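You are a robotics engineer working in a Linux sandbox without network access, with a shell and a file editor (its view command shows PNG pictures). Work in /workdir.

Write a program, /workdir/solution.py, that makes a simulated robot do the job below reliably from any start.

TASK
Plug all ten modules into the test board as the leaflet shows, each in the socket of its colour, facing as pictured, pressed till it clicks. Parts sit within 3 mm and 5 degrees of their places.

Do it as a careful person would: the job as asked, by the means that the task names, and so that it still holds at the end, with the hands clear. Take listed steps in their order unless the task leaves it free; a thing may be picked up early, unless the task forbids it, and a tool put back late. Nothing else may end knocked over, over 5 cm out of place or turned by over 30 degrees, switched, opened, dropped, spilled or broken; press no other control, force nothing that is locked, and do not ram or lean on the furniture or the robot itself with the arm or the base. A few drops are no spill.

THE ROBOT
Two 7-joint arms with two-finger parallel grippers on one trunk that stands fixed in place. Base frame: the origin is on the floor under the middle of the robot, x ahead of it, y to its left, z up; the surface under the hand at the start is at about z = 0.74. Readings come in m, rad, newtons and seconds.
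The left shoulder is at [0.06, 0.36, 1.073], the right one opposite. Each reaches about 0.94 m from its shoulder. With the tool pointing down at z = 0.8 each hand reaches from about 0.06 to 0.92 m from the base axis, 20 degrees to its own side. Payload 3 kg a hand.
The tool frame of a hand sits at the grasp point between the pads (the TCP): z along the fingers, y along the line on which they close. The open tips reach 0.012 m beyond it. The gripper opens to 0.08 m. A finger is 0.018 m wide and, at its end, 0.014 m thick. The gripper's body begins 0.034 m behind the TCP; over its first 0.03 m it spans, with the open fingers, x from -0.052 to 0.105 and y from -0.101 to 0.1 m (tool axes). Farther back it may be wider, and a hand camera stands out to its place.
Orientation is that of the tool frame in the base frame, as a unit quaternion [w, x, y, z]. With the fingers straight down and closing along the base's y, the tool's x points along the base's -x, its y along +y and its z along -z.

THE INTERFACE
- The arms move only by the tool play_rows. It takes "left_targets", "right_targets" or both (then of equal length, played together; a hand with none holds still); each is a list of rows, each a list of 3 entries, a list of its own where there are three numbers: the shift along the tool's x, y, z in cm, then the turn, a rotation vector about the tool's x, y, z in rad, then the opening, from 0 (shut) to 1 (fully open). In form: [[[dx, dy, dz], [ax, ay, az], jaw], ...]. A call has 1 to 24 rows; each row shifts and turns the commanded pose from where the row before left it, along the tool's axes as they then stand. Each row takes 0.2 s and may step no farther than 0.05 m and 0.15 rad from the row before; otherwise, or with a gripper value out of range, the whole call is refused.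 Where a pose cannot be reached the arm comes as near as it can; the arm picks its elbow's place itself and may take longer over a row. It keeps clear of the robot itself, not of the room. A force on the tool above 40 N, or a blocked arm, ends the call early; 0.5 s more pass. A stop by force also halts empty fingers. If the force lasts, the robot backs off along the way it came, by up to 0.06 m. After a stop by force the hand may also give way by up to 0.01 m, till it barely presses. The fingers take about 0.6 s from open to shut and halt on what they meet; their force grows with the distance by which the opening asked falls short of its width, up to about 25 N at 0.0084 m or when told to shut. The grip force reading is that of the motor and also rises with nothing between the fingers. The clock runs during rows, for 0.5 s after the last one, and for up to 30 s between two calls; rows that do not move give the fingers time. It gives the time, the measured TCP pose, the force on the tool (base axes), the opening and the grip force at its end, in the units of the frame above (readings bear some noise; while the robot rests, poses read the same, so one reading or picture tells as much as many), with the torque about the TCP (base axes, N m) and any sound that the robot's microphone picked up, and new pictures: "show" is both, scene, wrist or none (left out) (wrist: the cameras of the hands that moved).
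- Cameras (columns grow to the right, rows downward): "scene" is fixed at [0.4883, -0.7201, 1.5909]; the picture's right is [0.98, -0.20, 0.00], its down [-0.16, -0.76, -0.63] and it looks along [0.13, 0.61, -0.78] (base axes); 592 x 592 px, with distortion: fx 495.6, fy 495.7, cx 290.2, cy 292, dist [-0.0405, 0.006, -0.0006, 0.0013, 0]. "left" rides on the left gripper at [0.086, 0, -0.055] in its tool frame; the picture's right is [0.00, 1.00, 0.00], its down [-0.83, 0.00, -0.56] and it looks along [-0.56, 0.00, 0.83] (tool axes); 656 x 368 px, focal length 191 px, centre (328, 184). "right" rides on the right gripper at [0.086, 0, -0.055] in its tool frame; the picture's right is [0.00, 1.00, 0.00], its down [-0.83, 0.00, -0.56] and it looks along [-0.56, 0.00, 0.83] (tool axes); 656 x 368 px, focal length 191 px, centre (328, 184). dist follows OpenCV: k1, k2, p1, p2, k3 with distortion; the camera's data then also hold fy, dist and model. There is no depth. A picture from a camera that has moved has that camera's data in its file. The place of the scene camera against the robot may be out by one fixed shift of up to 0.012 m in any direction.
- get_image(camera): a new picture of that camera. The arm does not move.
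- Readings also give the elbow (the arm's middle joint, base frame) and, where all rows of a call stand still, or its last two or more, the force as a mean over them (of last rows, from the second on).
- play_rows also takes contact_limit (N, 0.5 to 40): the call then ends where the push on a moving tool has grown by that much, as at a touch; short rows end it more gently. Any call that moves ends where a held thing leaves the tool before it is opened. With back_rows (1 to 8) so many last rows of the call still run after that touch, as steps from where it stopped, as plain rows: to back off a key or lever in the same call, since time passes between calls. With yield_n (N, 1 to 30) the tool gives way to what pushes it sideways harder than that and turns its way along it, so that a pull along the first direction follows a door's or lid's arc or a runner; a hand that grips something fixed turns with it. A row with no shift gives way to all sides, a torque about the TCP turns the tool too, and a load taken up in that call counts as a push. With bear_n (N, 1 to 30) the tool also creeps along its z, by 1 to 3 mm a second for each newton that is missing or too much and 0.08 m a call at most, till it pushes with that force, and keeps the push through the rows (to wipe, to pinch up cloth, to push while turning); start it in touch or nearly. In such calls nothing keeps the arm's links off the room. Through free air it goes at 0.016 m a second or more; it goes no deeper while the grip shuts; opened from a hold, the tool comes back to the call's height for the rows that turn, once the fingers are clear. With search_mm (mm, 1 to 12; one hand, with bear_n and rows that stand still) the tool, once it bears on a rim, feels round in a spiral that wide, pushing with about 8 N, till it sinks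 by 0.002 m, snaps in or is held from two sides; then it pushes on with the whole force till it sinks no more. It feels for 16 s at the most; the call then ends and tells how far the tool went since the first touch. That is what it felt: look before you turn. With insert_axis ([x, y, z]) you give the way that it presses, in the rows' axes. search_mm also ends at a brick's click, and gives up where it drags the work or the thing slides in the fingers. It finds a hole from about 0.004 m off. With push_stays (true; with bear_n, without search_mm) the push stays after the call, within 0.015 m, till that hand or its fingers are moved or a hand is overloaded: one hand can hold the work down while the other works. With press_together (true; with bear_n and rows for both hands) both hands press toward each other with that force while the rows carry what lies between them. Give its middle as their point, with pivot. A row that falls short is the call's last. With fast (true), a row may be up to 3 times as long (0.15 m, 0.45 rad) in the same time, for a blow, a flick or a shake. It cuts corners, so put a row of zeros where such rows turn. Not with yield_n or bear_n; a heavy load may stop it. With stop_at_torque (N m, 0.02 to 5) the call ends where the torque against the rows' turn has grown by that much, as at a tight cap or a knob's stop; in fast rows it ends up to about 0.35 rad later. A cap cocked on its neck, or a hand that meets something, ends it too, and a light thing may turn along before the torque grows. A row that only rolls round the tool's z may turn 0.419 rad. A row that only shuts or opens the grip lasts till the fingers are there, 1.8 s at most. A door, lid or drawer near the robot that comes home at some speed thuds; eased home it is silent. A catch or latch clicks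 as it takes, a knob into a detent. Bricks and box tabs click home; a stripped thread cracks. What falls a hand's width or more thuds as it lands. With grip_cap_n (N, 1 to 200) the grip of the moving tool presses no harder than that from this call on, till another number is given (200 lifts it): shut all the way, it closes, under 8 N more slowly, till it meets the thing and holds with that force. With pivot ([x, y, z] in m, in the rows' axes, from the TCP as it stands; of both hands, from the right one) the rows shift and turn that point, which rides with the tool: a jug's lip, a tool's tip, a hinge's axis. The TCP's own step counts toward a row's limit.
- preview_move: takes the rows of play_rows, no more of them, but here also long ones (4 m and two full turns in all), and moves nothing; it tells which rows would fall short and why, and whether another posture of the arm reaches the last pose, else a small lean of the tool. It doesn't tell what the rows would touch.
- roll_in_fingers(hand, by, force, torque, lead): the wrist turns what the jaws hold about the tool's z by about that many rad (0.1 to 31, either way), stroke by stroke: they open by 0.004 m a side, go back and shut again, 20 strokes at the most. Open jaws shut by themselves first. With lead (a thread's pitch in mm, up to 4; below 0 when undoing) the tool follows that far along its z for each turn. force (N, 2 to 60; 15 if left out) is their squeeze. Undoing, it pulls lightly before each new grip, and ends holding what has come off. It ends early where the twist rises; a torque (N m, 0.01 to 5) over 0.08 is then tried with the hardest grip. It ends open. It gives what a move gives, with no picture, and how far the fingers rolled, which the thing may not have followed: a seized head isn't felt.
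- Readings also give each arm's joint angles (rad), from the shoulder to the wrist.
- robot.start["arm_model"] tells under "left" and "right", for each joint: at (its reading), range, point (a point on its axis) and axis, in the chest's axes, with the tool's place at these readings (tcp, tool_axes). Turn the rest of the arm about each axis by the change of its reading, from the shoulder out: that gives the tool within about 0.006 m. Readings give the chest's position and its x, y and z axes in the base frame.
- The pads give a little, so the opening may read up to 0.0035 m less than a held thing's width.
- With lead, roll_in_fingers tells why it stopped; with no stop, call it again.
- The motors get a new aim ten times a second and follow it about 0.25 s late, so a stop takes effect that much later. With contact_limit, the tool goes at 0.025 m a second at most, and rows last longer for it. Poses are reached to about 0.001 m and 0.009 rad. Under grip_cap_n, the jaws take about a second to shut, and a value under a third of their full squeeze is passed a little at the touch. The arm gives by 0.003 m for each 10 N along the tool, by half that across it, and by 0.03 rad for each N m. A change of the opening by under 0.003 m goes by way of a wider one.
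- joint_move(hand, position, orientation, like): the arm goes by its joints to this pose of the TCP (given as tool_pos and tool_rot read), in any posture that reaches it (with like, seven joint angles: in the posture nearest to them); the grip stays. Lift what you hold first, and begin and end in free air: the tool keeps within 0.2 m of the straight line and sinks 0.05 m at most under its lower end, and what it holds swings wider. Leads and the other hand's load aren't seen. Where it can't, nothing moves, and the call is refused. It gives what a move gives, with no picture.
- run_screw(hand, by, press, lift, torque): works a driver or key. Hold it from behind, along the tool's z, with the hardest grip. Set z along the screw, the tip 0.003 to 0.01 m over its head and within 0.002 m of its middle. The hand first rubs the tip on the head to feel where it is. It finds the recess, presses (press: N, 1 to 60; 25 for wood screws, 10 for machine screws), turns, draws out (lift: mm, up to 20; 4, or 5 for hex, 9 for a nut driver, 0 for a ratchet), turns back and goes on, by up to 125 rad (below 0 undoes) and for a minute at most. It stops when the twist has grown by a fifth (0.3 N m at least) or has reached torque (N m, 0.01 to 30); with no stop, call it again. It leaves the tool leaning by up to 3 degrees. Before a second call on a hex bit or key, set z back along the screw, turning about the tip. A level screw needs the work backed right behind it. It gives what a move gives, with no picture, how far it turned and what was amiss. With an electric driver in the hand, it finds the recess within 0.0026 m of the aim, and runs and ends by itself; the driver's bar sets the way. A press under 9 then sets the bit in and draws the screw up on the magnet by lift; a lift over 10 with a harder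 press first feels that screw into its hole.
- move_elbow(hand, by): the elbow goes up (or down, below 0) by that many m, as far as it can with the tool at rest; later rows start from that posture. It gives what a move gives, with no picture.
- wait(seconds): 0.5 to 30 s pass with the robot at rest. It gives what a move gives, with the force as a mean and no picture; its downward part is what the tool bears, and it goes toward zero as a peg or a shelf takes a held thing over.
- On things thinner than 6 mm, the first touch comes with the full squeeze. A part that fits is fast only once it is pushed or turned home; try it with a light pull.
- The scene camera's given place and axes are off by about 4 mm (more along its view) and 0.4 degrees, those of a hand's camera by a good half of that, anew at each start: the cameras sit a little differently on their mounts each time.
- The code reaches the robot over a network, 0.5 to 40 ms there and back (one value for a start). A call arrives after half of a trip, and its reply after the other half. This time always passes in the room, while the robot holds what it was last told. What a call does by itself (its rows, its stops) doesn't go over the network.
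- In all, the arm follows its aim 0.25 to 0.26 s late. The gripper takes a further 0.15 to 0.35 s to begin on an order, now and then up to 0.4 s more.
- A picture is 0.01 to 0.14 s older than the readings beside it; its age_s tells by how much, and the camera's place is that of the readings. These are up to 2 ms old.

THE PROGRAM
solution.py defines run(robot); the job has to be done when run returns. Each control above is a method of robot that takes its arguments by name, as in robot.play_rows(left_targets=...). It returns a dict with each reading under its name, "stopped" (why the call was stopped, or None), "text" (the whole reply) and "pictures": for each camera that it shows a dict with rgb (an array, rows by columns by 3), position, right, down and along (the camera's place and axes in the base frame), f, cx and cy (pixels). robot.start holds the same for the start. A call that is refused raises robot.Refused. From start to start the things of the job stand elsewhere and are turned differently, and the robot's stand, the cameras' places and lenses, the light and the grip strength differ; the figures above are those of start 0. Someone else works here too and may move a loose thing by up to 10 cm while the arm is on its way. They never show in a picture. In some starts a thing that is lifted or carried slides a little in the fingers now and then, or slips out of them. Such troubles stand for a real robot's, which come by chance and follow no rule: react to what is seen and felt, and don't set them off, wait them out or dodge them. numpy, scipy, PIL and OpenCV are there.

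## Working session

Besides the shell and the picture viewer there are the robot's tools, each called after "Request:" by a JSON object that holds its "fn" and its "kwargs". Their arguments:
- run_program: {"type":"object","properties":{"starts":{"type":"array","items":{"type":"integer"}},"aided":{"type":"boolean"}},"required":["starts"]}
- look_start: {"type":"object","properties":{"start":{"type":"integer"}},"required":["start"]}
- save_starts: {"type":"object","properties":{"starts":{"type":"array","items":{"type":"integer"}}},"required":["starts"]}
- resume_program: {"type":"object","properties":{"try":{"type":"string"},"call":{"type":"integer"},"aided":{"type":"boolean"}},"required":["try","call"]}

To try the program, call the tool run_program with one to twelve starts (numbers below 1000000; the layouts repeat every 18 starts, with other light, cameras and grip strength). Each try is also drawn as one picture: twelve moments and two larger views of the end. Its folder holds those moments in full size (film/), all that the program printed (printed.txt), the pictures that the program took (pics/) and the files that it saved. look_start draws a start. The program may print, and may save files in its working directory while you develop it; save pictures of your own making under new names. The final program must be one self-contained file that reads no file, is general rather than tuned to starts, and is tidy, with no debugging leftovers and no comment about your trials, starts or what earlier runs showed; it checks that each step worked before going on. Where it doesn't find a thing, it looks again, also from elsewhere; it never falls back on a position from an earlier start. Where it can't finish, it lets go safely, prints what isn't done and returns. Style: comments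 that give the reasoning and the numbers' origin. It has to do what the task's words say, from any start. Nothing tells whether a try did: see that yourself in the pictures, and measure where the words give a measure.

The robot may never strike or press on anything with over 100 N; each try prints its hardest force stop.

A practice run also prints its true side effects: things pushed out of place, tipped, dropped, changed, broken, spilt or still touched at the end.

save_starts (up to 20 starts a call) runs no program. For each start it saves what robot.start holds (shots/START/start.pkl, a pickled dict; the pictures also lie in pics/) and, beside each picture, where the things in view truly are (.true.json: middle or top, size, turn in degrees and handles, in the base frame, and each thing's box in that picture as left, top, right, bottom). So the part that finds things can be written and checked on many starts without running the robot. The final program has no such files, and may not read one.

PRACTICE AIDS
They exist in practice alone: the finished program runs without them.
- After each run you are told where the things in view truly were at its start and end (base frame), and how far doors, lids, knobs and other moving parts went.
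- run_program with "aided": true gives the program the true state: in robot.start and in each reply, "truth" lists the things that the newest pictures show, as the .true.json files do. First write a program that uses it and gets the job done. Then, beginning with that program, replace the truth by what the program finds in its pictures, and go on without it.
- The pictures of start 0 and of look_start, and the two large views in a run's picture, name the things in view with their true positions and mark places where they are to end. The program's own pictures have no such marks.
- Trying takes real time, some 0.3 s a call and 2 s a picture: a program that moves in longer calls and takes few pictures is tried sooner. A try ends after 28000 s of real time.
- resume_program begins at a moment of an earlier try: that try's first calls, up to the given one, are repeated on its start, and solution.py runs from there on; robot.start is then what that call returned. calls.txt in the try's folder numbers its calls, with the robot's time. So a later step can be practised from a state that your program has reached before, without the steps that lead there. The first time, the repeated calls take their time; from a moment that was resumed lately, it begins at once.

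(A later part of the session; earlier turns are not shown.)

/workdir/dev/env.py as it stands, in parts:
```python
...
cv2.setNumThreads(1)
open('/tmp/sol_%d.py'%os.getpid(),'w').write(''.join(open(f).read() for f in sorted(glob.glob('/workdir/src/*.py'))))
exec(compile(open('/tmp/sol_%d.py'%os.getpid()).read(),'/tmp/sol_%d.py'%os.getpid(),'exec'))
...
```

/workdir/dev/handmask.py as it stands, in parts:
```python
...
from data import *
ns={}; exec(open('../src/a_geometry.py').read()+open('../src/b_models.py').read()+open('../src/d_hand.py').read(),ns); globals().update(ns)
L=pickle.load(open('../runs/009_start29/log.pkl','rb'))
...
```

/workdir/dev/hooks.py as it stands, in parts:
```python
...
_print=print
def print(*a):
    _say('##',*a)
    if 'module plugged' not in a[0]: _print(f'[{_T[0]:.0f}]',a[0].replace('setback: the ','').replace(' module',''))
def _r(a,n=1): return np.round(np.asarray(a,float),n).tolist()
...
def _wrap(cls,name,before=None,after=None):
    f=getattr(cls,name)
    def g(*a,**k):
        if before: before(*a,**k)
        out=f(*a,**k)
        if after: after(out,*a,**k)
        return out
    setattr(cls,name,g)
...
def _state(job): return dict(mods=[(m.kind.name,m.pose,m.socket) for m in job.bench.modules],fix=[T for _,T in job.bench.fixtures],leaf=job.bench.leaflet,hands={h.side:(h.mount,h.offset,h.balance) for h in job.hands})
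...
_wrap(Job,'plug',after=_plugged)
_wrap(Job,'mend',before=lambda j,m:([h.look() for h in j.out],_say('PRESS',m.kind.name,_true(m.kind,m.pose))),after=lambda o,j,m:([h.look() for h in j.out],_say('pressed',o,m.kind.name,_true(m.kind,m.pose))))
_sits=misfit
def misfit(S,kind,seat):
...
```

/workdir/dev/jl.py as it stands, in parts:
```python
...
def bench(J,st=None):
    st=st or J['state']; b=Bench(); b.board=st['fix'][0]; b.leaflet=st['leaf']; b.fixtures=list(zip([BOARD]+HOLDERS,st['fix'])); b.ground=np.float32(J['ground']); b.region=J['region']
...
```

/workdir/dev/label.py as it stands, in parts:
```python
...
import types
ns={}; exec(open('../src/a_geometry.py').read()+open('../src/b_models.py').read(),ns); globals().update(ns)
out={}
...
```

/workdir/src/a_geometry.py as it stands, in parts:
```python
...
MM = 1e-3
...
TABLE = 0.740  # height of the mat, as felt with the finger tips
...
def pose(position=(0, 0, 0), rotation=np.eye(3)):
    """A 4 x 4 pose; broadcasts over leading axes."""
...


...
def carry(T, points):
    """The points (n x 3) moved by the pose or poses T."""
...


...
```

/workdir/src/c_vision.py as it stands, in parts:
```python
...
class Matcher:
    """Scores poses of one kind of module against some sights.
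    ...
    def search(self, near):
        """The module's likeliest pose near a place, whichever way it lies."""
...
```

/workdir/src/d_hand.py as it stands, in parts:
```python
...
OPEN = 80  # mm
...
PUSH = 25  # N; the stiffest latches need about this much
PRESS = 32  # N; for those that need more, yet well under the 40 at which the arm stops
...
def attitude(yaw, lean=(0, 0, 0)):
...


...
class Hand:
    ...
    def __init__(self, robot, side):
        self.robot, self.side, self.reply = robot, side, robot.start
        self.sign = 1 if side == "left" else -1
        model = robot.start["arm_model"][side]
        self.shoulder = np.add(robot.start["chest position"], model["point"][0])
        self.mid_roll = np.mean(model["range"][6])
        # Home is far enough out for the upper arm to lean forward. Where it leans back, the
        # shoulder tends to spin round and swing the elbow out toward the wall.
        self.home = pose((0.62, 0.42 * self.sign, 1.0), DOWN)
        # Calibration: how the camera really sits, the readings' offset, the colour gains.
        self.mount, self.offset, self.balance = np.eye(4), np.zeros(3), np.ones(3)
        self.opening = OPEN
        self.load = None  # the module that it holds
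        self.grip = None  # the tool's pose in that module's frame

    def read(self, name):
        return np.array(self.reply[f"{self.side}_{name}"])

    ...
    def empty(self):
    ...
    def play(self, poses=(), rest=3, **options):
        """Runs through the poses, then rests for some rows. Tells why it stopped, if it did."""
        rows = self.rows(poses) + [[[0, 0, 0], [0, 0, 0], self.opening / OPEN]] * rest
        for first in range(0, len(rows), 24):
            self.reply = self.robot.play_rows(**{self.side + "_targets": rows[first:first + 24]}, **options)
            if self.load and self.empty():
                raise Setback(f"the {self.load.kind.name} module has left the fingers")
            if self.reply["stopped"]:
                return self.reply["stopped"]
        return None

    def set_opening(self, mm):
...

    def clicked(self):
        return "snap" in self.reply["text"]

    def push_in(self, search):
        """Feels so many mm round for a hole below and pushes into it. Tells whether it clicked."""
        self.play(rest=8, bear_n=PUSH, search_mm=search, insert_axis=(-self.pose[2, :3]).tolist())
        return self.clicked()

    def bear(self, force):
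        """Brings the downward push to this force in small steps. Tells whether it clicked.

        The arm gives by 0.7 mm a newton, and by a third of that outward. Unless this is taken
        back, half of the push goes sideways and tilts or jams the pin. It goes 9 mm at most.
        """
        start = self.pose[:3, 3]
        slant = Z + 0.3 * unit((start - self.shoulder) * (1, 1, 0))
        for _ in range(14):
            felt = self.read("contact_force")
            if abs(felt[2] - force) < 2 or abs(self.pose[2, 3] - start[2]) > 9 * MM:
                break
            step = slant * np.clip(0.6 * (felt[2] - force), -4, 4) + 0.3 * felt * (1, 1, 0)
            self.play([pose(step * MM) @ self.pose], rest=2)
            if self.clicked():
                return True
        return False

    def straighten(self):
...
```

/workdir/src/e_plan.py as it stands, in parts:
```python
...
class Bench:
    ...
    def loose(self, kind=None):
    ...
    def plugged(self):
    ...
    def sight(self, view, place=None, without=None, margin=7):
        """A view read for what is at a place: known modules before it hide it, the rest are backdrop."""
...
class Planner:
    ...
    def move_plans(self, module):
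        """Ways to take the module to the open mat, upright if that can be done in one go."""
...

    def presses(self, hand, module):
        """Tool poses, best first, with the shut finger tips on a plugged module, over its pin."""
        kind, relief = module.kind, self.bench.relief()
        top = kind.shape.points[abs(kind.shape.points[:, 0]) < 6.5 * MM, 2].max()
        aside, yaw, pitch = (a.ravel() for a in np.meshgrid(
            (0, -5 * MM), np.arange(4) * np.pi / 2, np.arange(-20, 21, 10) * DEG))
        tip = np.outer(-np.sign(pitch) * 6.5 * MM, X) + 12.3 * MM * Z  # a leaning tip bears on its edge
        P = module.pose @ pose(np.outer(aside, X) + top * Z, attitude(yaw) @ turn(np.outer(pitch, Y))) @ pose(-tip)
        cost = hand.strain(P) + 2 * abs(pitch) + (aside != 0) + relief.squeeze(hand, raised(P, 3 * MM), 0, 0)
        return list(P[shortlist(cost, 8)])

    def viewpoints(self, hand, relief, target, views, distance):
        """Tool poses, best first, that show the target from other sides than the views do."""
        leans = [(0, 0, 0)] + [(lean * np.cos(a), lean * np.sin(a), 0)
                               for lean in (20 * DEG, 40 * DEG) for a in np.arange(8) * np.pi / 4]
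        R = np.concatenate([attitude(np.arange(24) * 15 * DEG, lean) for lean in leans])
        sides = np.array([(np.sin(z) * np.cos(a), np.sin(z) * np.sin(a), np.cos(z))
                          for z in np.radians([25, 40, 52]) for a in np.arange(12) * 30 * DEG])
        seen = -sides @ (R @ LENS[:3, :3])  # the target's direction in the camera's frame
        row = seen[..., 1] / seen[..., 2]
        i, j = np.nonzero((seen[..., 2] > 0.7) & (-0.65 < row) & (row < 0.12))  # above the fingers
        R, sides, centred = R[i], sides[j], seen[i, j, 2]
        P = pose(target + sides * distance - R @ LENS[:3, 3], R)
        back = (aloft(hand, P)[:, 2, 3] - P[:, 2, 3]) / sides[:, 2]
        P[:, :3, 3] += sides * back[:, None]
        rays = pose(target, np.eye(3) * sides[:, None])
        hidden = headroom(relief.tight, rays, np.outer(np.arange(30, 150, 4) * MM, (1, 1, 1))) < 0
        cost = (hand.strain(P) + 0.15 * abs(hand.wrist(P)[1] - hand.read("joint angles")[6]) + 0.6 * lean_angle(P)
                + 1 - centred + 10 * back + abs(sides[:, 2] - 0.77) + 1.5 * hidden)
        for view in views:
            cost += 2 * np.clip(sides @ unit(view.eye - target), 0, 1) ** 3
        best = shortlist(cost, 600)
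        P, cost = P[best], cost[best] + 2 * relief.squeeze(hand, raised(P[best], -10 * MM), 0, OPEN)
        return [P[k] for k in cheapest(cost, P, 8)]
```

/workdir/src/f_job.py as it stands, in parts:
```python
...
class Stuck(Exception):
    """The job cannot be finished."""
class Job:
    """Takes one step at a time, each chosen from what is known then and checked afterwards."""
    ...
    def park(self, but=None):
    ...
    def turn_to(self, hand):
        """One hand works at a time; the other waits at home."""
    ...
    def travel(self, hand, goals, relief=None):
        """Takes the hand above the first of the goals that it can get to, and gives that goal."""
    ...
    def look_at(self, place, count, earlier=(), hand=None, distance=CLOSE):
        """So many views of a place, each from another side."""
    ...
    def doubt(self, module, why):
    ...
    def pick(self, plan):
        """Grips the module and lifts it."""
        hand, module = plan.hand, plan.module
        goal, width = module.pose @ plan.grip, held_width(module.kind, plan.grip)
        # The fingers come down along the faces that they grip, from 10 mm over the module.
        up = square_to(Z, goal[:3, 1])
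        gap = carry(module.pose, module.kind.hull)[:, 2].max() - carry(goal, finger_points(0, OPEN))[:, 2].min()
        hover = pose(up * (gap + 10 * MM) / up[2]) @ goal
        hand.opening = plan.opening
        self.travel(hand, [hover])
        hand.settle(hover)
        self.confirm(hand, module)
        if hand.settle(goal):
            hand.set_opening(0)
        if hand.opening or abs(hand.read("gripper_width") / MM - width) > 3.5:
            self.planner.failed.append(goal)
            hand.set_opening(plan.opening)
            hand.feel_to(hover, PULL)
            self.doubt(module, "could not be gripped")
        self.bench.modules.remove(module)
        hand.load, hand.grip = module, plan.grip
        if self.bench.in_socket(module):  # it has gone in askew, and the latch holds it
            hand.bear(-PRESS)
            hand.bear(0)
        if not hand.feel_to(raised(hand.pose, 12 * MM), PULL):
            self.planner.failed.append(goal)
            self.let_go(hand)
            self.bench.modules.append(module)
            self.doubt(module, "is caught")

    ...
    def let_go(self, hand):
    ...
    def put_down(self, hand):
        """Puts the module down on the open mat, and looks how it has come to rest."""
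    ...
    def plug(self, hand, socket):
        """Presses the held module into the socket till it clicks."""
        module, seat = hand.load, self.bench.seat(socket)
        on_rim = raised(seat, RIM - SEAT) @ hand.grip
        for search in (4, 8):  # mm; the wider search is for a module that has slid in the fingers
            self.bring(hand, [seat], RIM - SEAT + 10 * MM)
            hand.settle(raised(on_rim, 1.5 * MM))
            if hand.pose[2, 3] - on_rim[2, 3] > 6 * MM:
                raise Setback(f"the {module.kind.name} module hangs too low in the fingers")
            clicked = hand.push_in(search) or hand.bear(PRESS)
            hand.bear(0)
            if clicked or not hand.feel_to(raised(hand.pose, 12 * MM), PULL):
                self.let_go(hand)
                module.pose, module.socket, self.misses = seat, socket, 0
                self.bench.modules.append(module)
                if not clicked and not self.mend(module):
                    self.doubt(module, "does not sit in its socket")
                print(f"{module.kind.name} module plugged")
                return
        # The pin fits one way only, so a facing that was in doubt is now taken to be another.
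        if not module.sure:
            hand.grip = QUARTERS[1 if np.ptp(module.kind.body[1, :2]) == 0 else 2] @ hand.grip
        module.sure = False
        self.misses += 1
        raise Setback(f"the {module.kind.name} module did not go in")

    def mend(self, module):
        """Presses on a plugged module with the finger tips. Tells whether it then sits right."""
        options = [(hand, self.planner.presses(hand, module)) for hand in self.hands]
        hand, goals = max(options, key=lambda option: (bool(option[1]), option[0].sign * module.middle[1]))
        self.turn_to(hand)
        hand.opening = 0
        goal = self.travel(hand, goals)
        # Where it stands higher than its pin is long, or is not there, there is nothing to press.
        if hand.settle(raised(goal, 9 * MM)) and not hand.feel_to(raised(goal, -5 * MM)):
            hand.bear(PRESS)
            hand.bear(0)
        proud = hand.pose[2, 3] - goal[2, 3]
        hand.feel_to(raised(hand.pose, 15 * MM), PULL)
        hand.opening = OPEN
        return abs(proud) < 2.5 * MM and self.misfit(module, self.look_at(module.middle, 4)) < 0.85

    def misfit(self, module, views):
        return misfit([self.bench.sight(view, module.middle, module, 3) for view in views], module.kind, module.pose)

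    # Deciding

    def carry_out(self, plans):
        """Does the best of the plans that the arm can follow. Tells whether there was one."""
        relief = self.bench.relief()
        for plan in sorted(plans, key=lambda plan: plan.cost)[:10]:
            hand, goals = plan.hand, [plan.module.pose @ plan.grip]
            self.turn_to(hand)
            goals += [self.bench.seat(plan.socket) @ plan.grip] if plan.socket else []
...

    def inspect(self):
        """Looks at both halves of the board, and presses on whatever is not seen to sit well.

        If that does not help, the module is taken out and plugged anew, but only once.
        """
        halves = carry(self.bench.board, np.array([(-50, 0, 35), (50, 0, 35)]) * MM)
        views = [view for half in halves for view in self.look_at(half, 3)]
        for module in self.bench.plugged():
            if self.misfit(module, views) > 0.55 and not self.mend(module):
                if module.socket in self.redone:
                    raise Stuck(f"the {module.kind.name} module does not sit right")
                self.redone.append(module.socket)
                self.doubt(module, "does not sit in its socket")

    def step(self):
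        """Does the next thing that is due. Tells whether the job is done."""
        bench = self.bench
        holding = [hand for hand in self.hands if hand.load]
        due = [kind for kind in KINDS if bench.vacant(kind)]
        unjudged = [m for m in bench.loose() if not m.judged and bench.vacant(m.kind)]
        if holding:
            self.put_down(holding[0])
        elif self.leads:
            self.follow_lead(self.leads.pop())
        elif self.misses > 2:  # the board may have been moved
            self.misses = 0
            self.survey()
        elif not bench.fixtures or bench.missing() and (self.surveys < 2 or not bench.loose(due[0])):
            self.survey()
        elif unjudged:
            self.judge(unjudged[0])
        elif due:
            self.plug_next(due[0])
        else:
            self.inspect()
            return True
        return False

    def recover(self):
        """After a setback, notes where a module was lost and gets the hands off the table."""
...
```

```bash
cd /workdir; grep -c "PRESS" runs/018_start199/log.txt runs/018_start203/log.txt runs/018_start205/log.txt; W=140 dev/L 018_start207 1440 1600 all | grep -A14 "lifted\|PICK blue" | grep -v "contact_limit\|pic " | head -24
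cat > dev/ed.py <<'E'
def sub(f,a,b):
    s=open(f).read(); assert s.count(a)==1,(f,a,s.count(a)); open(f,'w').write(s.replace(a,b))
def cut(f,a,b,new=''):
    s=open(f).read(); assert s.count(a)==1,(f,a,s.count(a)); i=s.index(a); j=s.index(b,i) if b else len(s); open(f,'w').write(s[:i]+new+s[j:])
a,b,c,d,e,f=['/workdir/src/'+n for n in('a_geometry.py','b_models.py','c_vision.py','d_hand.py','e_plan.py','f_job.py')]; h='/workdir/dev/hooks.py'
E
cd dev; python - <<'E'
from ed import *
cut(d,'    def clicked(self)','    def bear(self','''    def push_in(self, search):
        """Feels so many mm round for a hole below and pushes into it. Tells whether it clicked."""
        self.clicked = False
        self.play(rest=8, bear_n=PUSH, search_mm=search, insert_axis=(-self.pose[2, :3]).tolist())
        self.bear(PRESS, until_click=True)
        self.bear(0)
        return self.clicked

    def pull_out(self):
        self.bear(-PRESS)
        self.bear(0)

''')
sub(d,'''    def bear(self, force):
        """Brings the downward push to this force in small steps. Tells whether it clicked.''','''    def bear(self, force, until_click=False):
        """Brings the downward push to this force in small steps.''')
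sub(d,'''            if abs(felt[2] - force) < 2 or abs(self.pose[2, 3] - start[2]) > 9 * MM:''','''            if abs(felt[2] - force) < 2 or abs(self.pose[2, 3] - start[2]) > 9 * MM or until_click and self.clicked:''')
sub(d,'''            if self.clicked():
                return True
        return False
''','')
sub(d,'''            if self.load and self.empty():''','''            self.clicked |= "snap" in self.reply["text"]
            if self.load and self.empty():''')
sub(d,'''        self.grip = None  # the tool's pose in that module's frame
''','''        self.grip = None  # the tool's pose in that module's frame
        self.clicked = False  # whether a latch has been heard
''')
cut(e,'    def presses','    def viewpoints')
sub(f,'''            hand.bear(-PRESS)
            hand.bear(0)
''','''            hand.pull_out()
''')
cut(f,'            clicked = hand.push_in','        # The pin fits one way','''            if hand.push_in(search):
                self.let_go(hand)
                module.pose, module.socket, self.misses = seat, socket, 0
                self.bench.modules.append(module)
                print(f"{module.kind.name} module plugged")
                return
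            hand.pull_out()
''')
cut(f,'    def mend','    # Deciding')
cut(f,'    def inspect','    def step','''    def inspect(self):
        """Looks at both halves of the board, and then closely at whatever seems to sit badly.

        Such a module counts as loose again, so that it is plugged anew, but only once.
        """
        halves = carry(self.bench.board, np.array([(-50, 0, 35), (50, 0, 35)]) * MM)
        views = [view for half in halves for view in self.look_at(half, 3)]
        for module in self.bench.plugged():
            if self.misfit(module, views) > 0.55 and self.misfit(module, self.look_at(module.middle, 4)) > 0.8:
                if module.socket in self.redone:
                    raise Stuck(f"the {module.kind.name} module does not sit right")
                self.redone.append(module.socket)
                self.doubt(module, "does not sit in its socket")

    def misfit(self, module, views):
        return misfit([self.bench.sight(view, module.middle, module, 3) for view in views], module.kind, module.pose)

''')
cut(h,"_wrap(Job,'mend'","_sits=misfit")
E
cat > x_drop.py <<'E'
def _data(robot):
    job=Job(robot); b=job.bench; rng=np.random.default_rng(int(abs(robot.start['left_tool_pos'][0])*1e4+abs(robot.start['right_tool_pos'][1])*1e5)); k=int(rng.choice([1,3,4,5,6,7,7])); print('DEV fill',k) if 0 else _print('fill',k)
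    while len(b.plugged())<k:
        try: job.step()
        except Setback as w: print(f'setback: {w}'); job.recover()
    if k>=5:
        m=[m for m in b.plugged() if m.kind.name=='black'][0]; vs=job.look_at(m.middle,5)
        b.modules.remove(m); _LOG.append(dict(tag='drop',kind='black',lead=[],pics=[v.id for v in vs],spot=m.middle,centre=m.middle,tilt=0,state=_state(job),t=_T[0])); b.modules.append(m)
    for m in sorted(b.loose(),key=lambda m:rng.random())[:5]:
        try:
            P=sorted(job.planner.move_plans(m),key=lambda p:p.cost)
            if not P: continue
            h=P[0].hand; job.turn_to(h); job.pick(P[0])
            spot=carry(b.board,np.array([[rng.uniform(-90,90),rng.uniform(-55,60),30]])*MM)[0]
            job.travel(h,[pose(spot,attitude(y)) for y in rng.uniform(-1.5,1.5,5)])
            h.load=None; h.set_opening(OPEN); h.play(rest=5)
        except Setback as w:
            print(f'setback: {w}'); job.recover()
            if any(h.load for h in job.hands): job.put_down([h for h in job.hands if h.load][0]); continue
            if not job.leads: continue
            spot=job.leads.pop()
        spot=np.r_[spot[:2],TABLE+18*MM]; lead=job.look_at(spot,3); seen={}
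        for v in lead:
            for t in _PICS[v.id]['truth']:
                if t['name'].split()[0]==m.kind.name and max(t['size'])<0.05 and not any(o.kind is m.kind and np.linalg.norm(o.middle-t['centre'])<0.012 for o in b.modules): seen=t
        if not seen: _print('unseen',m.kind.name); continue
        c=np.array(seen['centre']); near=np.r_[c[:2]+rng.normal(size=2)*0.005,TABLE+18*MM]; vs=job.look_at(near,5)
        _LOG.append(dict(tag='drop',kind=m.kind.name,lead=[v.id for v in lead],pics=[v.id for v in vs],spot=spot,near=near,centre=c,tilt=seen['tilt'],yaw=seen['yaw'],state=_state(job),t=_T[0]))
        M=Matcher(m.kind,[b.sight(v,c) for v in vs]); T=M.search(c); off=np.linalg.norm(carry(T,np.array([[0,0,seen['size'][2]/2]]))[0]-c)
        _print(m.kind.name,_r((c-spot)[:2]*1e3,0),seen['tilt'],_r(off*1e3)); m.pose=T; b.modules.append(m)
    job.park()
_run=_data
E
cd ..; ./mk.sh dev dev/x_drop.py
```

```text
runs/018_start199/log.txt:0
runs/018_start203/log.txt:0
runs/018_start205/log.txt:0
[1509.0] PICK blue left cost 0.5 axis 1 pitch 0 lean 0 [0.0, 0.0, 24.0] open 28 socket None goal [0.7535, 0.1001, 0.78]
[1522.6]   c828 l 24r  [0.7547, 0.0997, 0.8227] F [-0.1, 0.6, -0.2] w 0.0283
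[1524.3]   c829 l 6r  [0.7528, 0.1001, 0.8219] F [-0.3, -1.2, -0.3] w 0.0283
[1536.2]   c836 l 3r  [0.7532, 0.0998, 0.7802] F [-2.0, -0.2, 0.1] w 0.0115
[1537.3]   c837 l 3r  [0.7532, 0.0998, 0.7802] F [-3.1, 0.1, -9.4] w 0.0115
[1538.4]   c838 l 3r  [0.7533, 0.0996, 0.7822] F [-4.6, 2.8, -10.9] w 0.0115
[1539.5]   c839 l 3r  [0.7554, 0.0981, 0.7913] F [-0.5, 0.0, 0.4] w 0.0115 heard: pop
[1541.3] lifted blue TRUE d[-0.4, 1.0, -0.5] yaw0 tilt0/0
[1541.3] PUT_DOWN
[1545.3]   c843 l 16r  [0.5184, 0.0018, 0.8454] F [-0.6, -0.1, -0.8] w 0.0115
[1553.8] inhand blue TRUE d[0.2, 0.7, -0.3] yaw0 tilt0/0
[1553.8] brought [0.52, 0.0, 0.74] up [0.0, 0.0, 1.0] tcp goal [0.52, 0.0, 0.764] lean 0
--
[1589.2] PICK blue left cost 0.5 axis 1 pitch 0 lean 0 [0.0, 0.0, 26.0] open 28 socket (-40, 42) goal [0.5209, -0.0005, 0.766]
[1596.5]   c872 l 17r  [0.5206, -0.0004, 0.8238] F [0.8, 0.1, -0.6] w 0.0278
1866 solution.py
```

Request:
{"fn": "run_program", "kwargs": {"starts": [211,212,213,215,218,220,222,224], "aided": true}}

```text
start 211: the program ran to its end; ended at 2702 s after 1451 calls; force stops 0; side effects: none; picture: runs/019_start211/film.png
truly, at the start (base frame, m): blue speed module middle [0.594, -0.079, 0.758], turned 57.0 degrees; blue speed module middle [0.858, -0.078, 0.758], turned -118.0 degrees; blue speed module middle [0.86, 0.087, 0.758], turned 111.0 degrees; blue speed module middle [0.479, 0.042, 0.758], turned 23.0 degrees; teal flight module middle [0.526, -0.176, 0.754], turned -86.0 degrees; beige satellite module middle [0.735, -0.357, 0.757], turned 58.0 degrees; white radio module middle [0.643, -0.256, 0.758], turned -139.0 degrees; purple video module middle [0.862, -0.291, 0.752], turned -95.0 degrees; black filter module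 middle [0.801, -0.097, 0.751], turned -89.0 degrees; yellow power plug middle [0.632, -0.082, 0.765], turned -173.0 degrees; speed module holder middle [0.69, 0.177, 0.748], turned -90.0 degrees; module holder middle [0.69, -0.4, 0.748], turned -101.0 degrees
truly, at the end (base frame, m): blue speed module middle [0.594, -0.079, 0.758], turned 57.0 degrees; blue speed module middle [0.858, -0.078, 0.758], turned -118.0 degrees; blue speed module middle [0.521, -0.041, 0.758], turned -90.0 degrees; blue speed module middle [0.479, 0.042, 0.758], turned 23.0 degrees; teal flight module middle [0.526, -0.176, 0.754], turned -86.0 degrees; beige satellite module middle [0.735, -0.357, 0.757], turned 58.0 degrees; white radio module middle [0.643, -0.256, 0.758], turned -139.0 degrees; purple video module middle [0.862, -0.291, 0.752], turned -95.0 degrees; black filter module middle [0.439, -0.041, 0.758], turned -88.0 degrees; yellow power plug middle [0.632, -0.082, 0.765], turned -173.0 degrees; module holder middle [0.69, -0.4, 0.748], turned -101.0 degrees; speed module holder middle [0.69, 0.177, 0.748], turned -90.0 degrees
ay
[2460] left arm finds no way
[2466] left arm finds no way
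[2471] left arm finds no way
[2477] left arm finds no way
[2483] left arm finds no way
[2489] left arm finds no way
[2494] left arm finds no way
[2500] left arm finds no way
[2506] left arm finds no way
[2512] left arm finds no way
[2518] left arm finds no way
[2524] left arm finds no way
[2530] left arm finds no way
[2535] left arm finds no way
[2540] left arm finds no way
[2546] left arm finds no way
[2552] left arm finds no way
[2558] left arm finds no way
[2564] left arm finds no way
[2570] left arm finds no way
[2575] left arm finds no way
[2580] left arm finds no way
[2588] left arm finds no way
[2593] left arm finds no way
[2599] left arm finds no way
[2604] left arm finds no way
[2610] left arm finds no way
[2615] left arm finds no way
[2620] left arm finds no way
[2626] left arm finds no way
[2632] left arm finds no way
[2637] left arm finds no way
[2643] left arm finds no way
[2648] left arm finds no way
[2654] left arm finds no way
[2659] left arm finds no way
[2664] left arm finds no way
[2670] left arm finds no way
[2676] left arm finds no way
[2681] left arm finds no way
[2687] left arm finds no way
[2692] left arm finds no way
[2698] left arm finds no way

    ~~~~~~~~~~~^^^^^^^^^^^^^^^^^^^
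  File "solution.py", line 1419, in travel
    raise Setback(f"the {hand.side} arm finds no way")
<run_path>.Setback: the left arm finds no way

During handling of the above exception, another exception occurred:

Traceback (most recent call last):
  File "solution.py", line 1831, in run
    try: _run(r)
         ~~~~^^^
  File "solution.py", line 1839, in _data
    except Setback as w: print(f'setback: {w}'); job.recover()
                                                 ~~~~~~~~~~~^^
  File "solution.py", line 1792, in g
    out=f(*a,**k)
  File "solution.py", line 1705, in recover
    hand.set_opening(OPEN)
    ~~~~~~~~~~~~~~~~^^^^^^
  File "solution.py", line 920, in set_opening
    self.play()
    ~~~~~~~~~^^
  File "solution.py", line 910, in play
    self.reply = self.robot.play_rows(**{self.side + "_targets": rows[first:first + 24]}, **options)
                 ~~~~~~~~~~~~~~~~~~~~^^^^^^^^^^^^^^^^^^^^^^^^^^^^^^^^^^^^^^^^^^^^^^^^^^^^^^^^^^^^^^^
  File "solution.py", line 1769, in call
    if _T[0]>_CAP[0]: _CAP[0]=1e9; raise Stuck('dev time cap')
                                   ^^^^^^^^^^^^^^^^^^^^^^^^^^^
<run_path>.Stuck: dev time cap

end t=2702 calls 1452 pics 76 real 2881 cpu 1066

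start 212: the program ran to its end; ended at 1202 s after 644 calls; force stops 0; side effects: none; picture: runs/019_start212/film.png
truly, at the start (base frame, m): blue speed module middle [0.831, 0.178, 0.758], turned 55.0 degrees; blue speed module middle [0.607, 0.396, 0.764], turned 159.0 degrees; blue speed module middle [0.872, 0.276, 0.758], turned -113.0 degrees; blue speed module middle [0.576, -0.06, 0.758], turned 135.0 degrees; teal flight module middle [0.791, -0.381, 0.754], turned -163.0 degrees; beige satellite module middle [0.81, -0.029, 0.751], turned 136.0 degrees; white radio module middle [0.853, -0.382, 0.758], turned 4.0 degrees; purple video module middle [0.725, -0.434, 0.752], turned 102.0 degrees; black filter module middle [0.646, -0.231, 0.764], turned 30.0 degrees; yellow power plug middle [0.85, -0.105, 0.758], turned 112.0 degrees; speed module holder middle [0.645, 0.281, 0.748], turned -119.0 degrees
truly, at the end (base frame, m): blue speed module middle [0.753, 0.05, 0.775], turned -90.0 degrees; blue speed module middle [0.753, 0.09, 0.775], turned -90.0 degrees; blue speed module middle [0.753, -0.03, 0.775], turned -90.0 degrees; blue speed module middle [0.753, -0.07, 0.775], turned -90.0 degrees; teal flight module middle [0.7, -0.127, 0.763], turned -105.0 degrees; beige satellite module middle [0.476, -0.022, 0.75], turned -102.0 degrees; white radio module middle [0.73, -0.128, 0.747], turned -174.0 degrees; purple video module middle [0.727, -0.012, 0.767], turned -70.0 degrees; black filter module middle [0.753, 0.01, 0.775], turned -89.0 degrees; yellow power plug middle [0.621, -0.029, 0.75], turned 53.0 degrees; speed module holder middle [0.645, 0.281, 0.748], turned -119.0 degrees; module holder middle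 [0.694, -0.243, 0.748], turned -83.0 degrees
fill 5
[798] beige is not where it was
beige [-44.0, -42.0] 38 1.0
purple [11.0, 36.0] 90 0.7
yellow [-69.0, -84.0] 76 1.1
white [-32.0, -45.0] 88 0.5
teal [-17.0, -63.0] 155 1.0
end t=1202 calls 644 pics 140 real 1387 cpu 157

start 213: the program ran to its end; ended at 1209 s after 637 calls; force stops 0; side effects: none; picture: runs/019_start213/film.png
truly, at the start (base frame, m): blue speed module middle [0.796, 0.005, 0.758], turned -37.0 degrees; blue speed module middle [0.665, 0.067, 0.746], turned -163.0 degrees; blue speed module middle [0.614, 0.311, 0.758], turned 178.0 degrees; blue speed module middle [0.687, 0.178, 0.764], turned -171.0 degrees; teal flight module middle [0.566, -0.161, 0.757], turned -159.0 degrees; beige satellite module middle [0.773, -0.265, 0.751], turned -45.0 degrees; white radio module middle [0.89, -0.374, 0.758], turned 95.0 degrees; purple video module middle [0.716, -0.343, 0.758], turned -92.0 degrees; black filter module middle [0.679, -0.299, 0.766], turned 83.0 degrees; yellow power plug middle [0.585, -0.484, 0.758], turned -80.0 degrees; speed module holder middle [0.64, 0.177, 0.748], turned -90.0 degrees; module holder middle [0.598, -0.34, 0.748], turned -97.0 degrees
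truly, at the end (base frame, m): blue speed module middle [0.703, -0.13, 0.775], turned -90.0 degrees; blue speed module middle [0.703, -0.17, 0.775], turned -89.0 degrees; blue speed module middle [0.703, -0.05, 0.775], turned -90.0 degrees; blue speed module middle [0.703, -0.01, 0.775], turned -90.0 degrees; teal flight module middle [0.612, -0.05, 0.774], turned 143.0 degrees; beige satellite module middle [0.679, -0.087, 0.769], turned 66.0 degrees; white radio module middle [0.655, -0.047, 0.763], turned 179.0 degrees; purple video module middle [0.797, -0.012, 0.756], turned 4.0 degrees; black filter module middle [0.703, -0.09, 0.775], turned -90.0 degrees; yellow power plug middle [0.858, -0.116, 0.746], turned 17.0 degrees; module holder middle [0.598, -0.34, 0.748], turned -97.0 degrees; speed module holder middle [0.64, 0.177, 0.748], turned -90.0 degrees; green stock bin middle [0.98, 0.49, 0.775], turned -86.0 degrees
fill 5
beige [-12.0, 21.0] 90 0.8
purple [85.0, 77.0] 90 0.2
yellow [174.0, -38.0] 90 0.9
white [20.0, -21.0] 104 1.3
teal [-15.0, 96.0] 90 0.9
end t=1209 calls 637 pics 138 real 1355 cpu 156

start 215: the program ran to its end; ended at 1011 s after 563 calls; force stops 0; side effects: none; picture: runs/019_start215/film.png
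truly, at the start (base frame, m): blue speed module middle [0.584, 0.488, 0.758], turned -19.0 degrees; blue speed module middle [0.773, 0.089, 0.758], turned -139.0 degrees; blue speed module middle [0.715, 0.408, 0.764], turned 136.0 degrees; blue speed module middle [0.554, 0.232, 0.758], turned 150.0 degrees; teal flight module middle [0.66, -0.173, 0.76], turned -64.0 degrees; beige satellite module middle [0.648, -0.385, 0.751], turned -54.0 degrees; white radio module middle [0.603, -0.051, 0.764], turned 0.0 degrees; purple video module middle [0.875, -0.245, 0.752], turned 123.0 degrees; black filter module middle [0.751, -0.177, 0.764], turned 50.0 degrees; yellow power plug middle [0.439, -0.045, 0.758], turned 135.0 degrees; module holder middle [0.628, -0.193, 0.748], turned -88.0 degrees; speed module holder middle [0.693, 0.322, 0.748], turned -89.0 degrees; leaflet middle [0.962, 0.045, 0.873], turned -93.0 degrees
truly, at the end (base frame, m): blue speed module middle [0.703, -0.02, 0.775], turned -90.0 degrees; blue speed module middle [0.703, 0.14, 0.775], turned -91.0 degrees; blue speed module middle [0.703, 0.02, 0.775], turned -90.0 degrees; blue speed module middle [0.703, 0.1, 0.775], turned -90.0 degrees; teal flight module middle [0.638, 0.06, 0.771], turned -90.0 degrees; beige satellite module middle [0.624, 0.207, 0.753], turned 81.0 degrees; white radio module middle [0.767, 0.137, 0.747], turned 140.0 degrees; purple video module middle [0.509, 0.191, 0.752], turned 31.0 degrees; black filter module middle [0.703, 0.06, 0.775], turned -91.0 degrees; yellow power plug middle [0.537, -0.035, 0.746], turned -19.0 degrees; speed module holder middle [0.693, 0.322, 0.748], turned -89.0 degrees; module holder middle [0.628, -0.193, 0.748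], turned -88.0 degrees
fill 6
beige [-10.0, 57.0] 90 0.4
purple [-100.0, 112.0] 180 0.9
yellow [-71.0, -31.0] 90 1.6
white [58.0, 64.0] 90 1.3
end t=1011 calls 563 pics 123 real 1202 cpu 141

start 218: the program ran to its end; ended at 1341 s after 689 calls; force stops 0; side effects: none; picture: runs/019_start218/film.png
truly, at the start (base frame, m): blue speed module middle [0.43, 0.14, 0.746], turned -7.0 degrees; blue speed module middle [0.522, 0.098, 0.758], turned 175.0 degrees; blue speed module middle [0.44, 0.32, 0.764], turned 91.0 degrees; blue speed module middle [0.82, -0.045, 0.758], turned -146.0 degrees; teal flight module middle [0.791, 0.033, 0.754], turned -174.0 degrees; beige satellite module middle [0.726, -0.286, 0.757], turned 52.0 degrees; white radio module middle [0.502, -0.036, 0.758], turned 87.0 degrees; purple video module middle [0.672, -0.106, 0.758], turned 69.0 degrees; black filter module middle [0.697, -0.205, 0.764], turned 45.0 degrees; yellow power plug middle [0.748, -0.415, 0.746], turned -7.0 degrees; speed module holder middle [0.518, 0.253, 0.748], turned -93.0 degrees; module holder middle [0.672, -0.292, 0.748], turned -95.0 degrees
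truly, at the end (base frame, m): blue speed module middle [0.703, 0.09, 0.775], turned -90.0 degrees; blue speed module middle [0.703, 0.05, 0.775], turned -90.0 degrees; blue speed module middle [0.703, -0.07, 0.775], turned -90.0 degrees; blue speed module middle [0.704, -0.03, 0.775], turned -90.0 degrees; teal flight module middle [0.638, 0.01, 0.771], turned -90.0 degrees; beige satellite module middle [0.646, 0.051, 0.767], turned 20.0 degrees; white radio module middle [0.634, -0.058, 0.767], turned -165.0 degrees; purple video module middle [0.682, -0.065, 0.767], turned 102.0 degrees; black filter module middle [0.703, 0.01, 0.775], turned -88.0 degrees; yellow power plug middle [0.768, 0.017, 0.746], turned -100.0 degrees; module holder middle [0.672, -0.292, 0.748], turned -95.0 degrees; speed module holder middle [0.518, 0.253, 0.748], turned -93.0 degrees
fill 6
[485] yellow could not be gripped
yellow [70.0, 87.0] 90 1.7
white [-14.0, 4.0] 90 1.6
purple [17.0, -31.0] 90 1.7
beige [-10.0, 16.0] 19 0.7
end t=1341 calls 689 pics 138 real 1457 cpu 158

start 220: the program ran to its end; ended at 1014 s after 540 calls; force stops 0; side effects: none; picture: runs/019_start220/film.png
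truly, at the start (base frame, m): blue speed module middle [0.758, 0.38, 0.764], turned 139.0 degrees; blue speed module middle [0.789, 0.264, 0.764], turned -169.0 degrees; blue speed module middle [0.566, 0.089, 0.758], turned -141.0 degrees; blue speed module middle [0.626, -0.009, 0.758], turned -153.0 degrees; teal flight module middle [0.696, -0.416, 0.757], turned -89.0 degrees; beige satellite module middle [0.612, -0.084, 0.751], turned -38.0 degrees; white radio module middle [0.585, -0.286, 0.758], turned -120.0 degrees; purple video module middle [0.842, -0.145, 0.752], turned 33.0 degrees; black filter module middle [0.561, -0.088, 0.758], turned -152.0 degrees; yellow power plug middle [0.856, -0.297, 0.764], turned 111.0 degrees; module holder middle [0.757, -0.301, 0.748], turned -81.0 degrees; speed module holder middle [0.752, 0.317, 0.748], turned -74.0 degrees
truly, at the end (base frame, m): blue speed module middle [0.803, -0.03, 0.775], turned -90.0 degrees; blue speed module middle [0.803, 0.05, 0.775], turned -90.0 degrees; blue speed module middle [0.803, 0.09, 0.775], turned -90.0 degrees; blue speed module middle [0.803, -0.07, 0.775], turned -91.0 degrees; teal flight module middle [0.738, 0.01, 0.771], turned -90.0 degrees; beige satellite module middle [0.738, -0.033, 0.766], turned -129.0 degrees; white radio module middle [0.52, 0.0, 0.759], turned -90.0 degrees; purple video module middle [0.809, -0.147, 0.751], turned -94.0 degrees; black filter module middle [0.803, 0.01, 0.775], turned -90.0 degrees; yellow power plug middle [0.599, -0.04, 0.758], turned -90.0 degrees; speed module holder middle [0.752, 0.317, 0.748], turned -74.0 degrees; module holder middle [0.757, -0.301, 0.748], turned -81.0 degrees
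fill 6
beige [-5.0, -1.0] 38 0.6
[795] right arm finds no way
purple [33.0, -86.0] 90 0.5
[944] right arm finds no way
end t=1014 calls 540 pics 115 real 1216 cpu 138

start 222: the program ran to its end; ended at 1236 s after 658 calls; force stops 0; side effects: none; picture: runs/019_start222/film.png
truly, at the start (base frame, m): blue speed module middle [0.704, 0.397, 0.758], turned 177.0 degrees; blue speed module middle [0.513, -0.066, 0.758], turned 82.0 degrees; blue speed module middle [0.807, -0.004, 0.758], turned -114.0 degrees; blue speed module middle [0.547, 0.286, 0.764], turned -121.0 degrees; teal flight module middle [0.662, -0.199, 0.76], turned -103.0 degrees; beige satellite module middle [0.641, -0.058, 0.757], turned 71.0 degrees; white radio module middle [0.459, 0.133, 0.758], turned 39.0 degrees; purple video module middle [0.729, -0.059, 0.758], turned -141.0 degrees; black filter module middle [0.811, -0.052, 0.758], turned 89.0 degrees; yellow power plug middle [0.53, 0.006, 0.758], turned 110.0 degrees; module holder middle [0.615, -0.239, 0.748], turned -86.0 degrees; speed module holder middle [0.555, 0.291, 0.748], turned -92.0 degrees; leaflet middle [0.952, 0.103, 0.873], turned -87.0 degrees
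truly, at the end (base frame, m): blue speed module middle [0.703, 0.02, 0.775], turned -90.0 degrees; blue speed module middle [0.703, 0.1, 0.775], turned -90.0 degrees; blue speed module middle [0.703, -0.02, 0.775], turned -90.0 degrees; blue speed module middle [0.703, 0.14, 0.775], turned -90.0 degrees; teal flight module middle [0.638, 0.06, 0.771], turned -89.0 degrees; beige satellite module middle [0.556, 0.127, 0.751], turned -157.0 degrees; white radio module middle [0.663, 0.102, 0.774], turned -30.0 degrees; purple video module middle [0.671, 0.061, 0.767], turned 80.0 degrees; black filter module middle [0.703, 0.06, 0.775], turned -89.0 degrees; yellow power plug middle [0.677, -0.004, 0.766], turned 142.0 degrees; speed module holder middle [0.555, 0.291, 0.748], turned -92.0 degrees; module holder middle [0.615, -0.239, 0.748], turned -86.0 degrees
fill 6
yellow [-10.0, -23.0] 94 1.9
purple [-31.0, 2.0] 90 1.1
white [0.0, 0.0] 0 0.9
beige [-58.0, 41.0] 180 1.7
end t=1236 calls 658 pics 135 real 1372 cpu 168

start 224: the program did not end by itself; ended at 942 s after 519 calls; force stops 0; side effects: none; picture: runs/019_start224/film.png
truly, at the start (base frame, m): blue speed module middle [0.657, 0.344, 0.764], turned 178.0 degrees; blue speed module middle [0.8, 0.382, 0.758], turned -2.0 degrees; blue speed module middle [0.48, 0.262, 0.758], turned -161.0 degrees; blue speed module middle [0.795, 0.101, 0.758], turned 54.0 degrees; teal flight module middle [0.677, -0.215, 0.76], turned -15.0 degrees; beige satellite module middle [0.678, 0.172, 0.756], turned 136.0 degrees; white radio module middle [0.752, -0.281, 0.764], turned 141.0 degrees; purple video module middle [0.513, -0.019, 0.752], turned 162.0 degrees; black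 filter module middle [0.533, -0.197, 0.764], turned 30.0 degrees; yellow power plug middle [0.738, -0.114, 0.764], turned 54.0 degrees; speed module holder middle [0.639, 0.322, 0.748], turned -95.0 degrees; module holder middle [0.645, -0.214, 0.748], turned -79.0 degrees; leaflet middle [0.979, 0.006, 0.873], turned -91.0 degrees
truly, at the end (base frame, m): blue speed module middle [0.703, 0.1, 0.775], turned -90.0 degrees; blue speed module middle [0.703, -0.02, 0.775], turned -90.0 degrees; blue speed module middle [0.703, 0.14, 0.775], turned -90.0 degrees; blue speed module middle [0.675, 0.064, 0.765], turned 141.0 degrees; teal flight module middle [0.677, -0.215, 0.76], turned -15.0 degrees; beige satellite module middle [0.406, 0.02, 0.75], turned -84.0 degrees; white radio module middle [0.602, 0.017, 0.763], turned -84.0 degrees; purple video module middle [0.806, 0.118, 0.751], turned -138.0 degrees; black filter module middle [0.533, -0.197, 0.764], turned 30.0 degrees; yellow power plug middle [0.738, -0.114, 0.764], turned 54.0 degrees; module holder middle [0.645, -0.214, 0.748], turned -79.0 degrees; speed module holder middle [0.639, 0.322, 0.748], turned -95.0 degrees
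fill 3
[387] beige could not be gripped
[428] beige could not be gripped
blue [-4.0, 4.0] 90 1.1
purple [85.0, -12.0] 90 1.3
white [-76.0, -50.0] 90 1.2
[915] beige is not where it was
```

```bash
cd /workdir; cat runs/019_start224/printed.txt | tail -5; ls runs/019_start224; tail -5 runs/019_start224/log.txt | cut -c1-200; tail -2 runs/019_start224/calls.txt; n=$(grep -n "finds no way" runs/019_start211/log.txt | head -1 | cut -d: -f1); sed -n "$((n-14)),$((n+8))p" runs/019_start211/log.txt | cut -c1-330; dmesg 2>/dev/null | tail -3; cat /sys/fs/cgroup/memory.events 2>/dev/null
```

```text
[428] beige could not be gripped
blue [-4.0, 4.0] 90 1.1
purple [85.0, -12.0] 90 1.3
white [-76.0, -50.0] 90 1.2
[915] beige is not where it was
calls.txt
film
film.png
log.txt
pics
printed.txt
solution.py
[ 927.1]   pic 110
[ 932.5]   c514 l 24r  [0.486, 0.0348, 0.8221] F [0.2, -0.3, 0.2] w 0.0798
[ 936.0]   c515 l 15r  [0.4869, 0.0352, 0.8221] F [-0.6, 0.6, -0.1] w 0.0798
[ 936.0]   pic 111
[ 938.9]   c518 l 11r  [0.4089, 0.0278, 0.823] F [-0.3, 0.2, -0.1] w 0.0798
518 938.9 s play_rows
519 942.0 s get_image
[ 662.7]   pic 74
[ 662.7]   preview: left hand would fall short: row 5, 6, 8, 9 (row 5: joint 7 at its end (1 is at the shoulder); short by 0.003 m and 0.052 rad; another posture of the arm reaches the last pose)
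[ 662.7]   preview: left hand would fall short: row 4, 6, 7, 9 (row 4: joint 7 at its end (1 is at the shoulder); short by 0.004 m and 0.035 rad; another posture of the arm reaches the last pose)
[ 668.4]   c345 l 24r  [0.4068, -0.0397, 0.8302] F [-1.0, -1.4, 0.3] w 0.08
[ 670.7]   c346 l 9r  [0.4034, -0.0394, 0.8287] F [0.6, 0.6, 0.9] w 0.08
[ 670.7]   pic 75
[ 670.7]   preview: left hand would fall short: row 6, 7, 8, 9, 10, 11, 12, 13, 14, 15, 16, 17, 18, 19, 20, 21, 22, 23, 24 (row 6: joint 6, 7 at its end (1 is at the shoulder); short by 0.003 m and 0.087 rad; another posture of the arm reaches the last pose)
[ 670.7]   preview: left hand would fall short: row 8, 9, 10, 11, 12, 13, 14, 15, 16, 17, 18, 19, 20, 21, 22, 23, 24 (row 8: joint 6, 7 at its end (1 is at the shoulder); short by 0.003 m and 0.105 rad; another posture of the arm reaches the last pose)
[ 670.7]   preview: left hand would fall short: row 6, 7, 8, 9, 10, 11, 12, 13, 14, 15, 16, 17, 18, 19, 20, 21, 22, 23, 24 (row 6: joint 6, 7 at its end (1 is at the shoulder); short by 0.003 m and 0.07 rad; another posture of the arm reaches the last pose)
[ 670.7]   preview: left hand would fall short: row 7, 8, 9, 10, 11, 12, 13, 14, 15, 16, 17, 18, 19, 20, 21, 22, 23, 24 (row 7: joint 6, 7 at its end (1 is at the shoulder); short by 0.005 m and 0.105 rad; another posture of the arm reaches the last pose)
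[ 670.7]   preview: left hand would fall short: row 6, 7, 8, 9, 10, 11, 12, 13, 14, 15, 16, 17, 18, 19, 20, 21, 22, 23, 24 (row 6: joint 6, 7 at its end (1 is at the shoulder); short by 0.003 m and 0.07 rad; another posture of the arm reaches the last pose)
[ 670.7]   preview: left hand would fall short: row 8, 9, 10, 11, 12, 13, 14, 15, 16, 17, 18, 19, 20, 21, 22, 23, 24 (row 8: joint 6, 7 at its end (1 is at the shoulder); short by 0.004 m and 0.105 rad; another posture of the arm reaches the last pose)
[ 670.7]   preview: left hand would fall short: row 7, 8, 9, 10, 11, 12, 13, 14, 15, 16, 17, 18, 19, 20, 21, 22, 23, 24 (row 7: joint 6, 7 at its end (1 is at the shoulder); short by 0.003 m and 0.087 rad; another posture of the arm reaches the last pose)
[ 670.7]   preview: left hand would fall short: row 6, 7, 8, 9, 10, 11, 12, 13, 14, 15, 16, 17, 18, 19, 20, 21, 22, 23, 24 (row 6: joint 6, 7 at its end (1 is at the shoulder); short by 0.004 m and 0.087 rad; another posture of the arm reaches the last pose)
[ 670.7] ## setback: the left arm finds no way
[ 670.7] RECOVER
[ 672.5]   c356 l 4r {'contact_limit': 6} [0.4035, -0.0394, 0.8288] F [0.2, 0.8, 0.2] w 0.08
[ 673.7]   c357 l 3r  [0.4035, -0.0394, 0.8288] F [0.1, 1.0, 0.2] w 0.08
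[ 673.7] LEAD [0.44, -0.04, 0.764]
[ 673.7]   preview: left hand would fall short: row 8, 9, 10, 11, 12, 13, 14, 15, 16, 17, 18, 19, 20, 21, 22, 23, 24 (row 8: joint 6, 7 at its end (1 is at the shoulder); short by 0.004 m and 0.105 rad; another posture of the arm reaches the last pose)
[ 673.7]   preview: left hand would fall short: row 8, 9, 10, 11, 12, 13, 14, 15, 16, 17, 18, 19, 20, 21, 22, 23, 24 (row 8: joint 6, 7 at its end (1 is at the shoulder); short by 0.004 m and 0.105 rad; another posture of the arm reaches the last pose)
[ 673.7]   preview: left hand would fall short: row 8, 9, 10, 11, 12, 13, 14, 15, 16, 17, 18 (row 8: joint 6, 7 at its end (1 is at the shoulder); short by 0.003 m and 0.105 rad; another posture of the arm reaches the last pose)
[ 673.7]   preview: left hand would fall short: row 9, 10, 11, 12, 14, 15, 16, 17, 18 (row 9: joint 6, 7 at its end (1 is at the shoulder); short by 0.003 m and 0.052 rad; another posture of the arm reaches the last pose)
```

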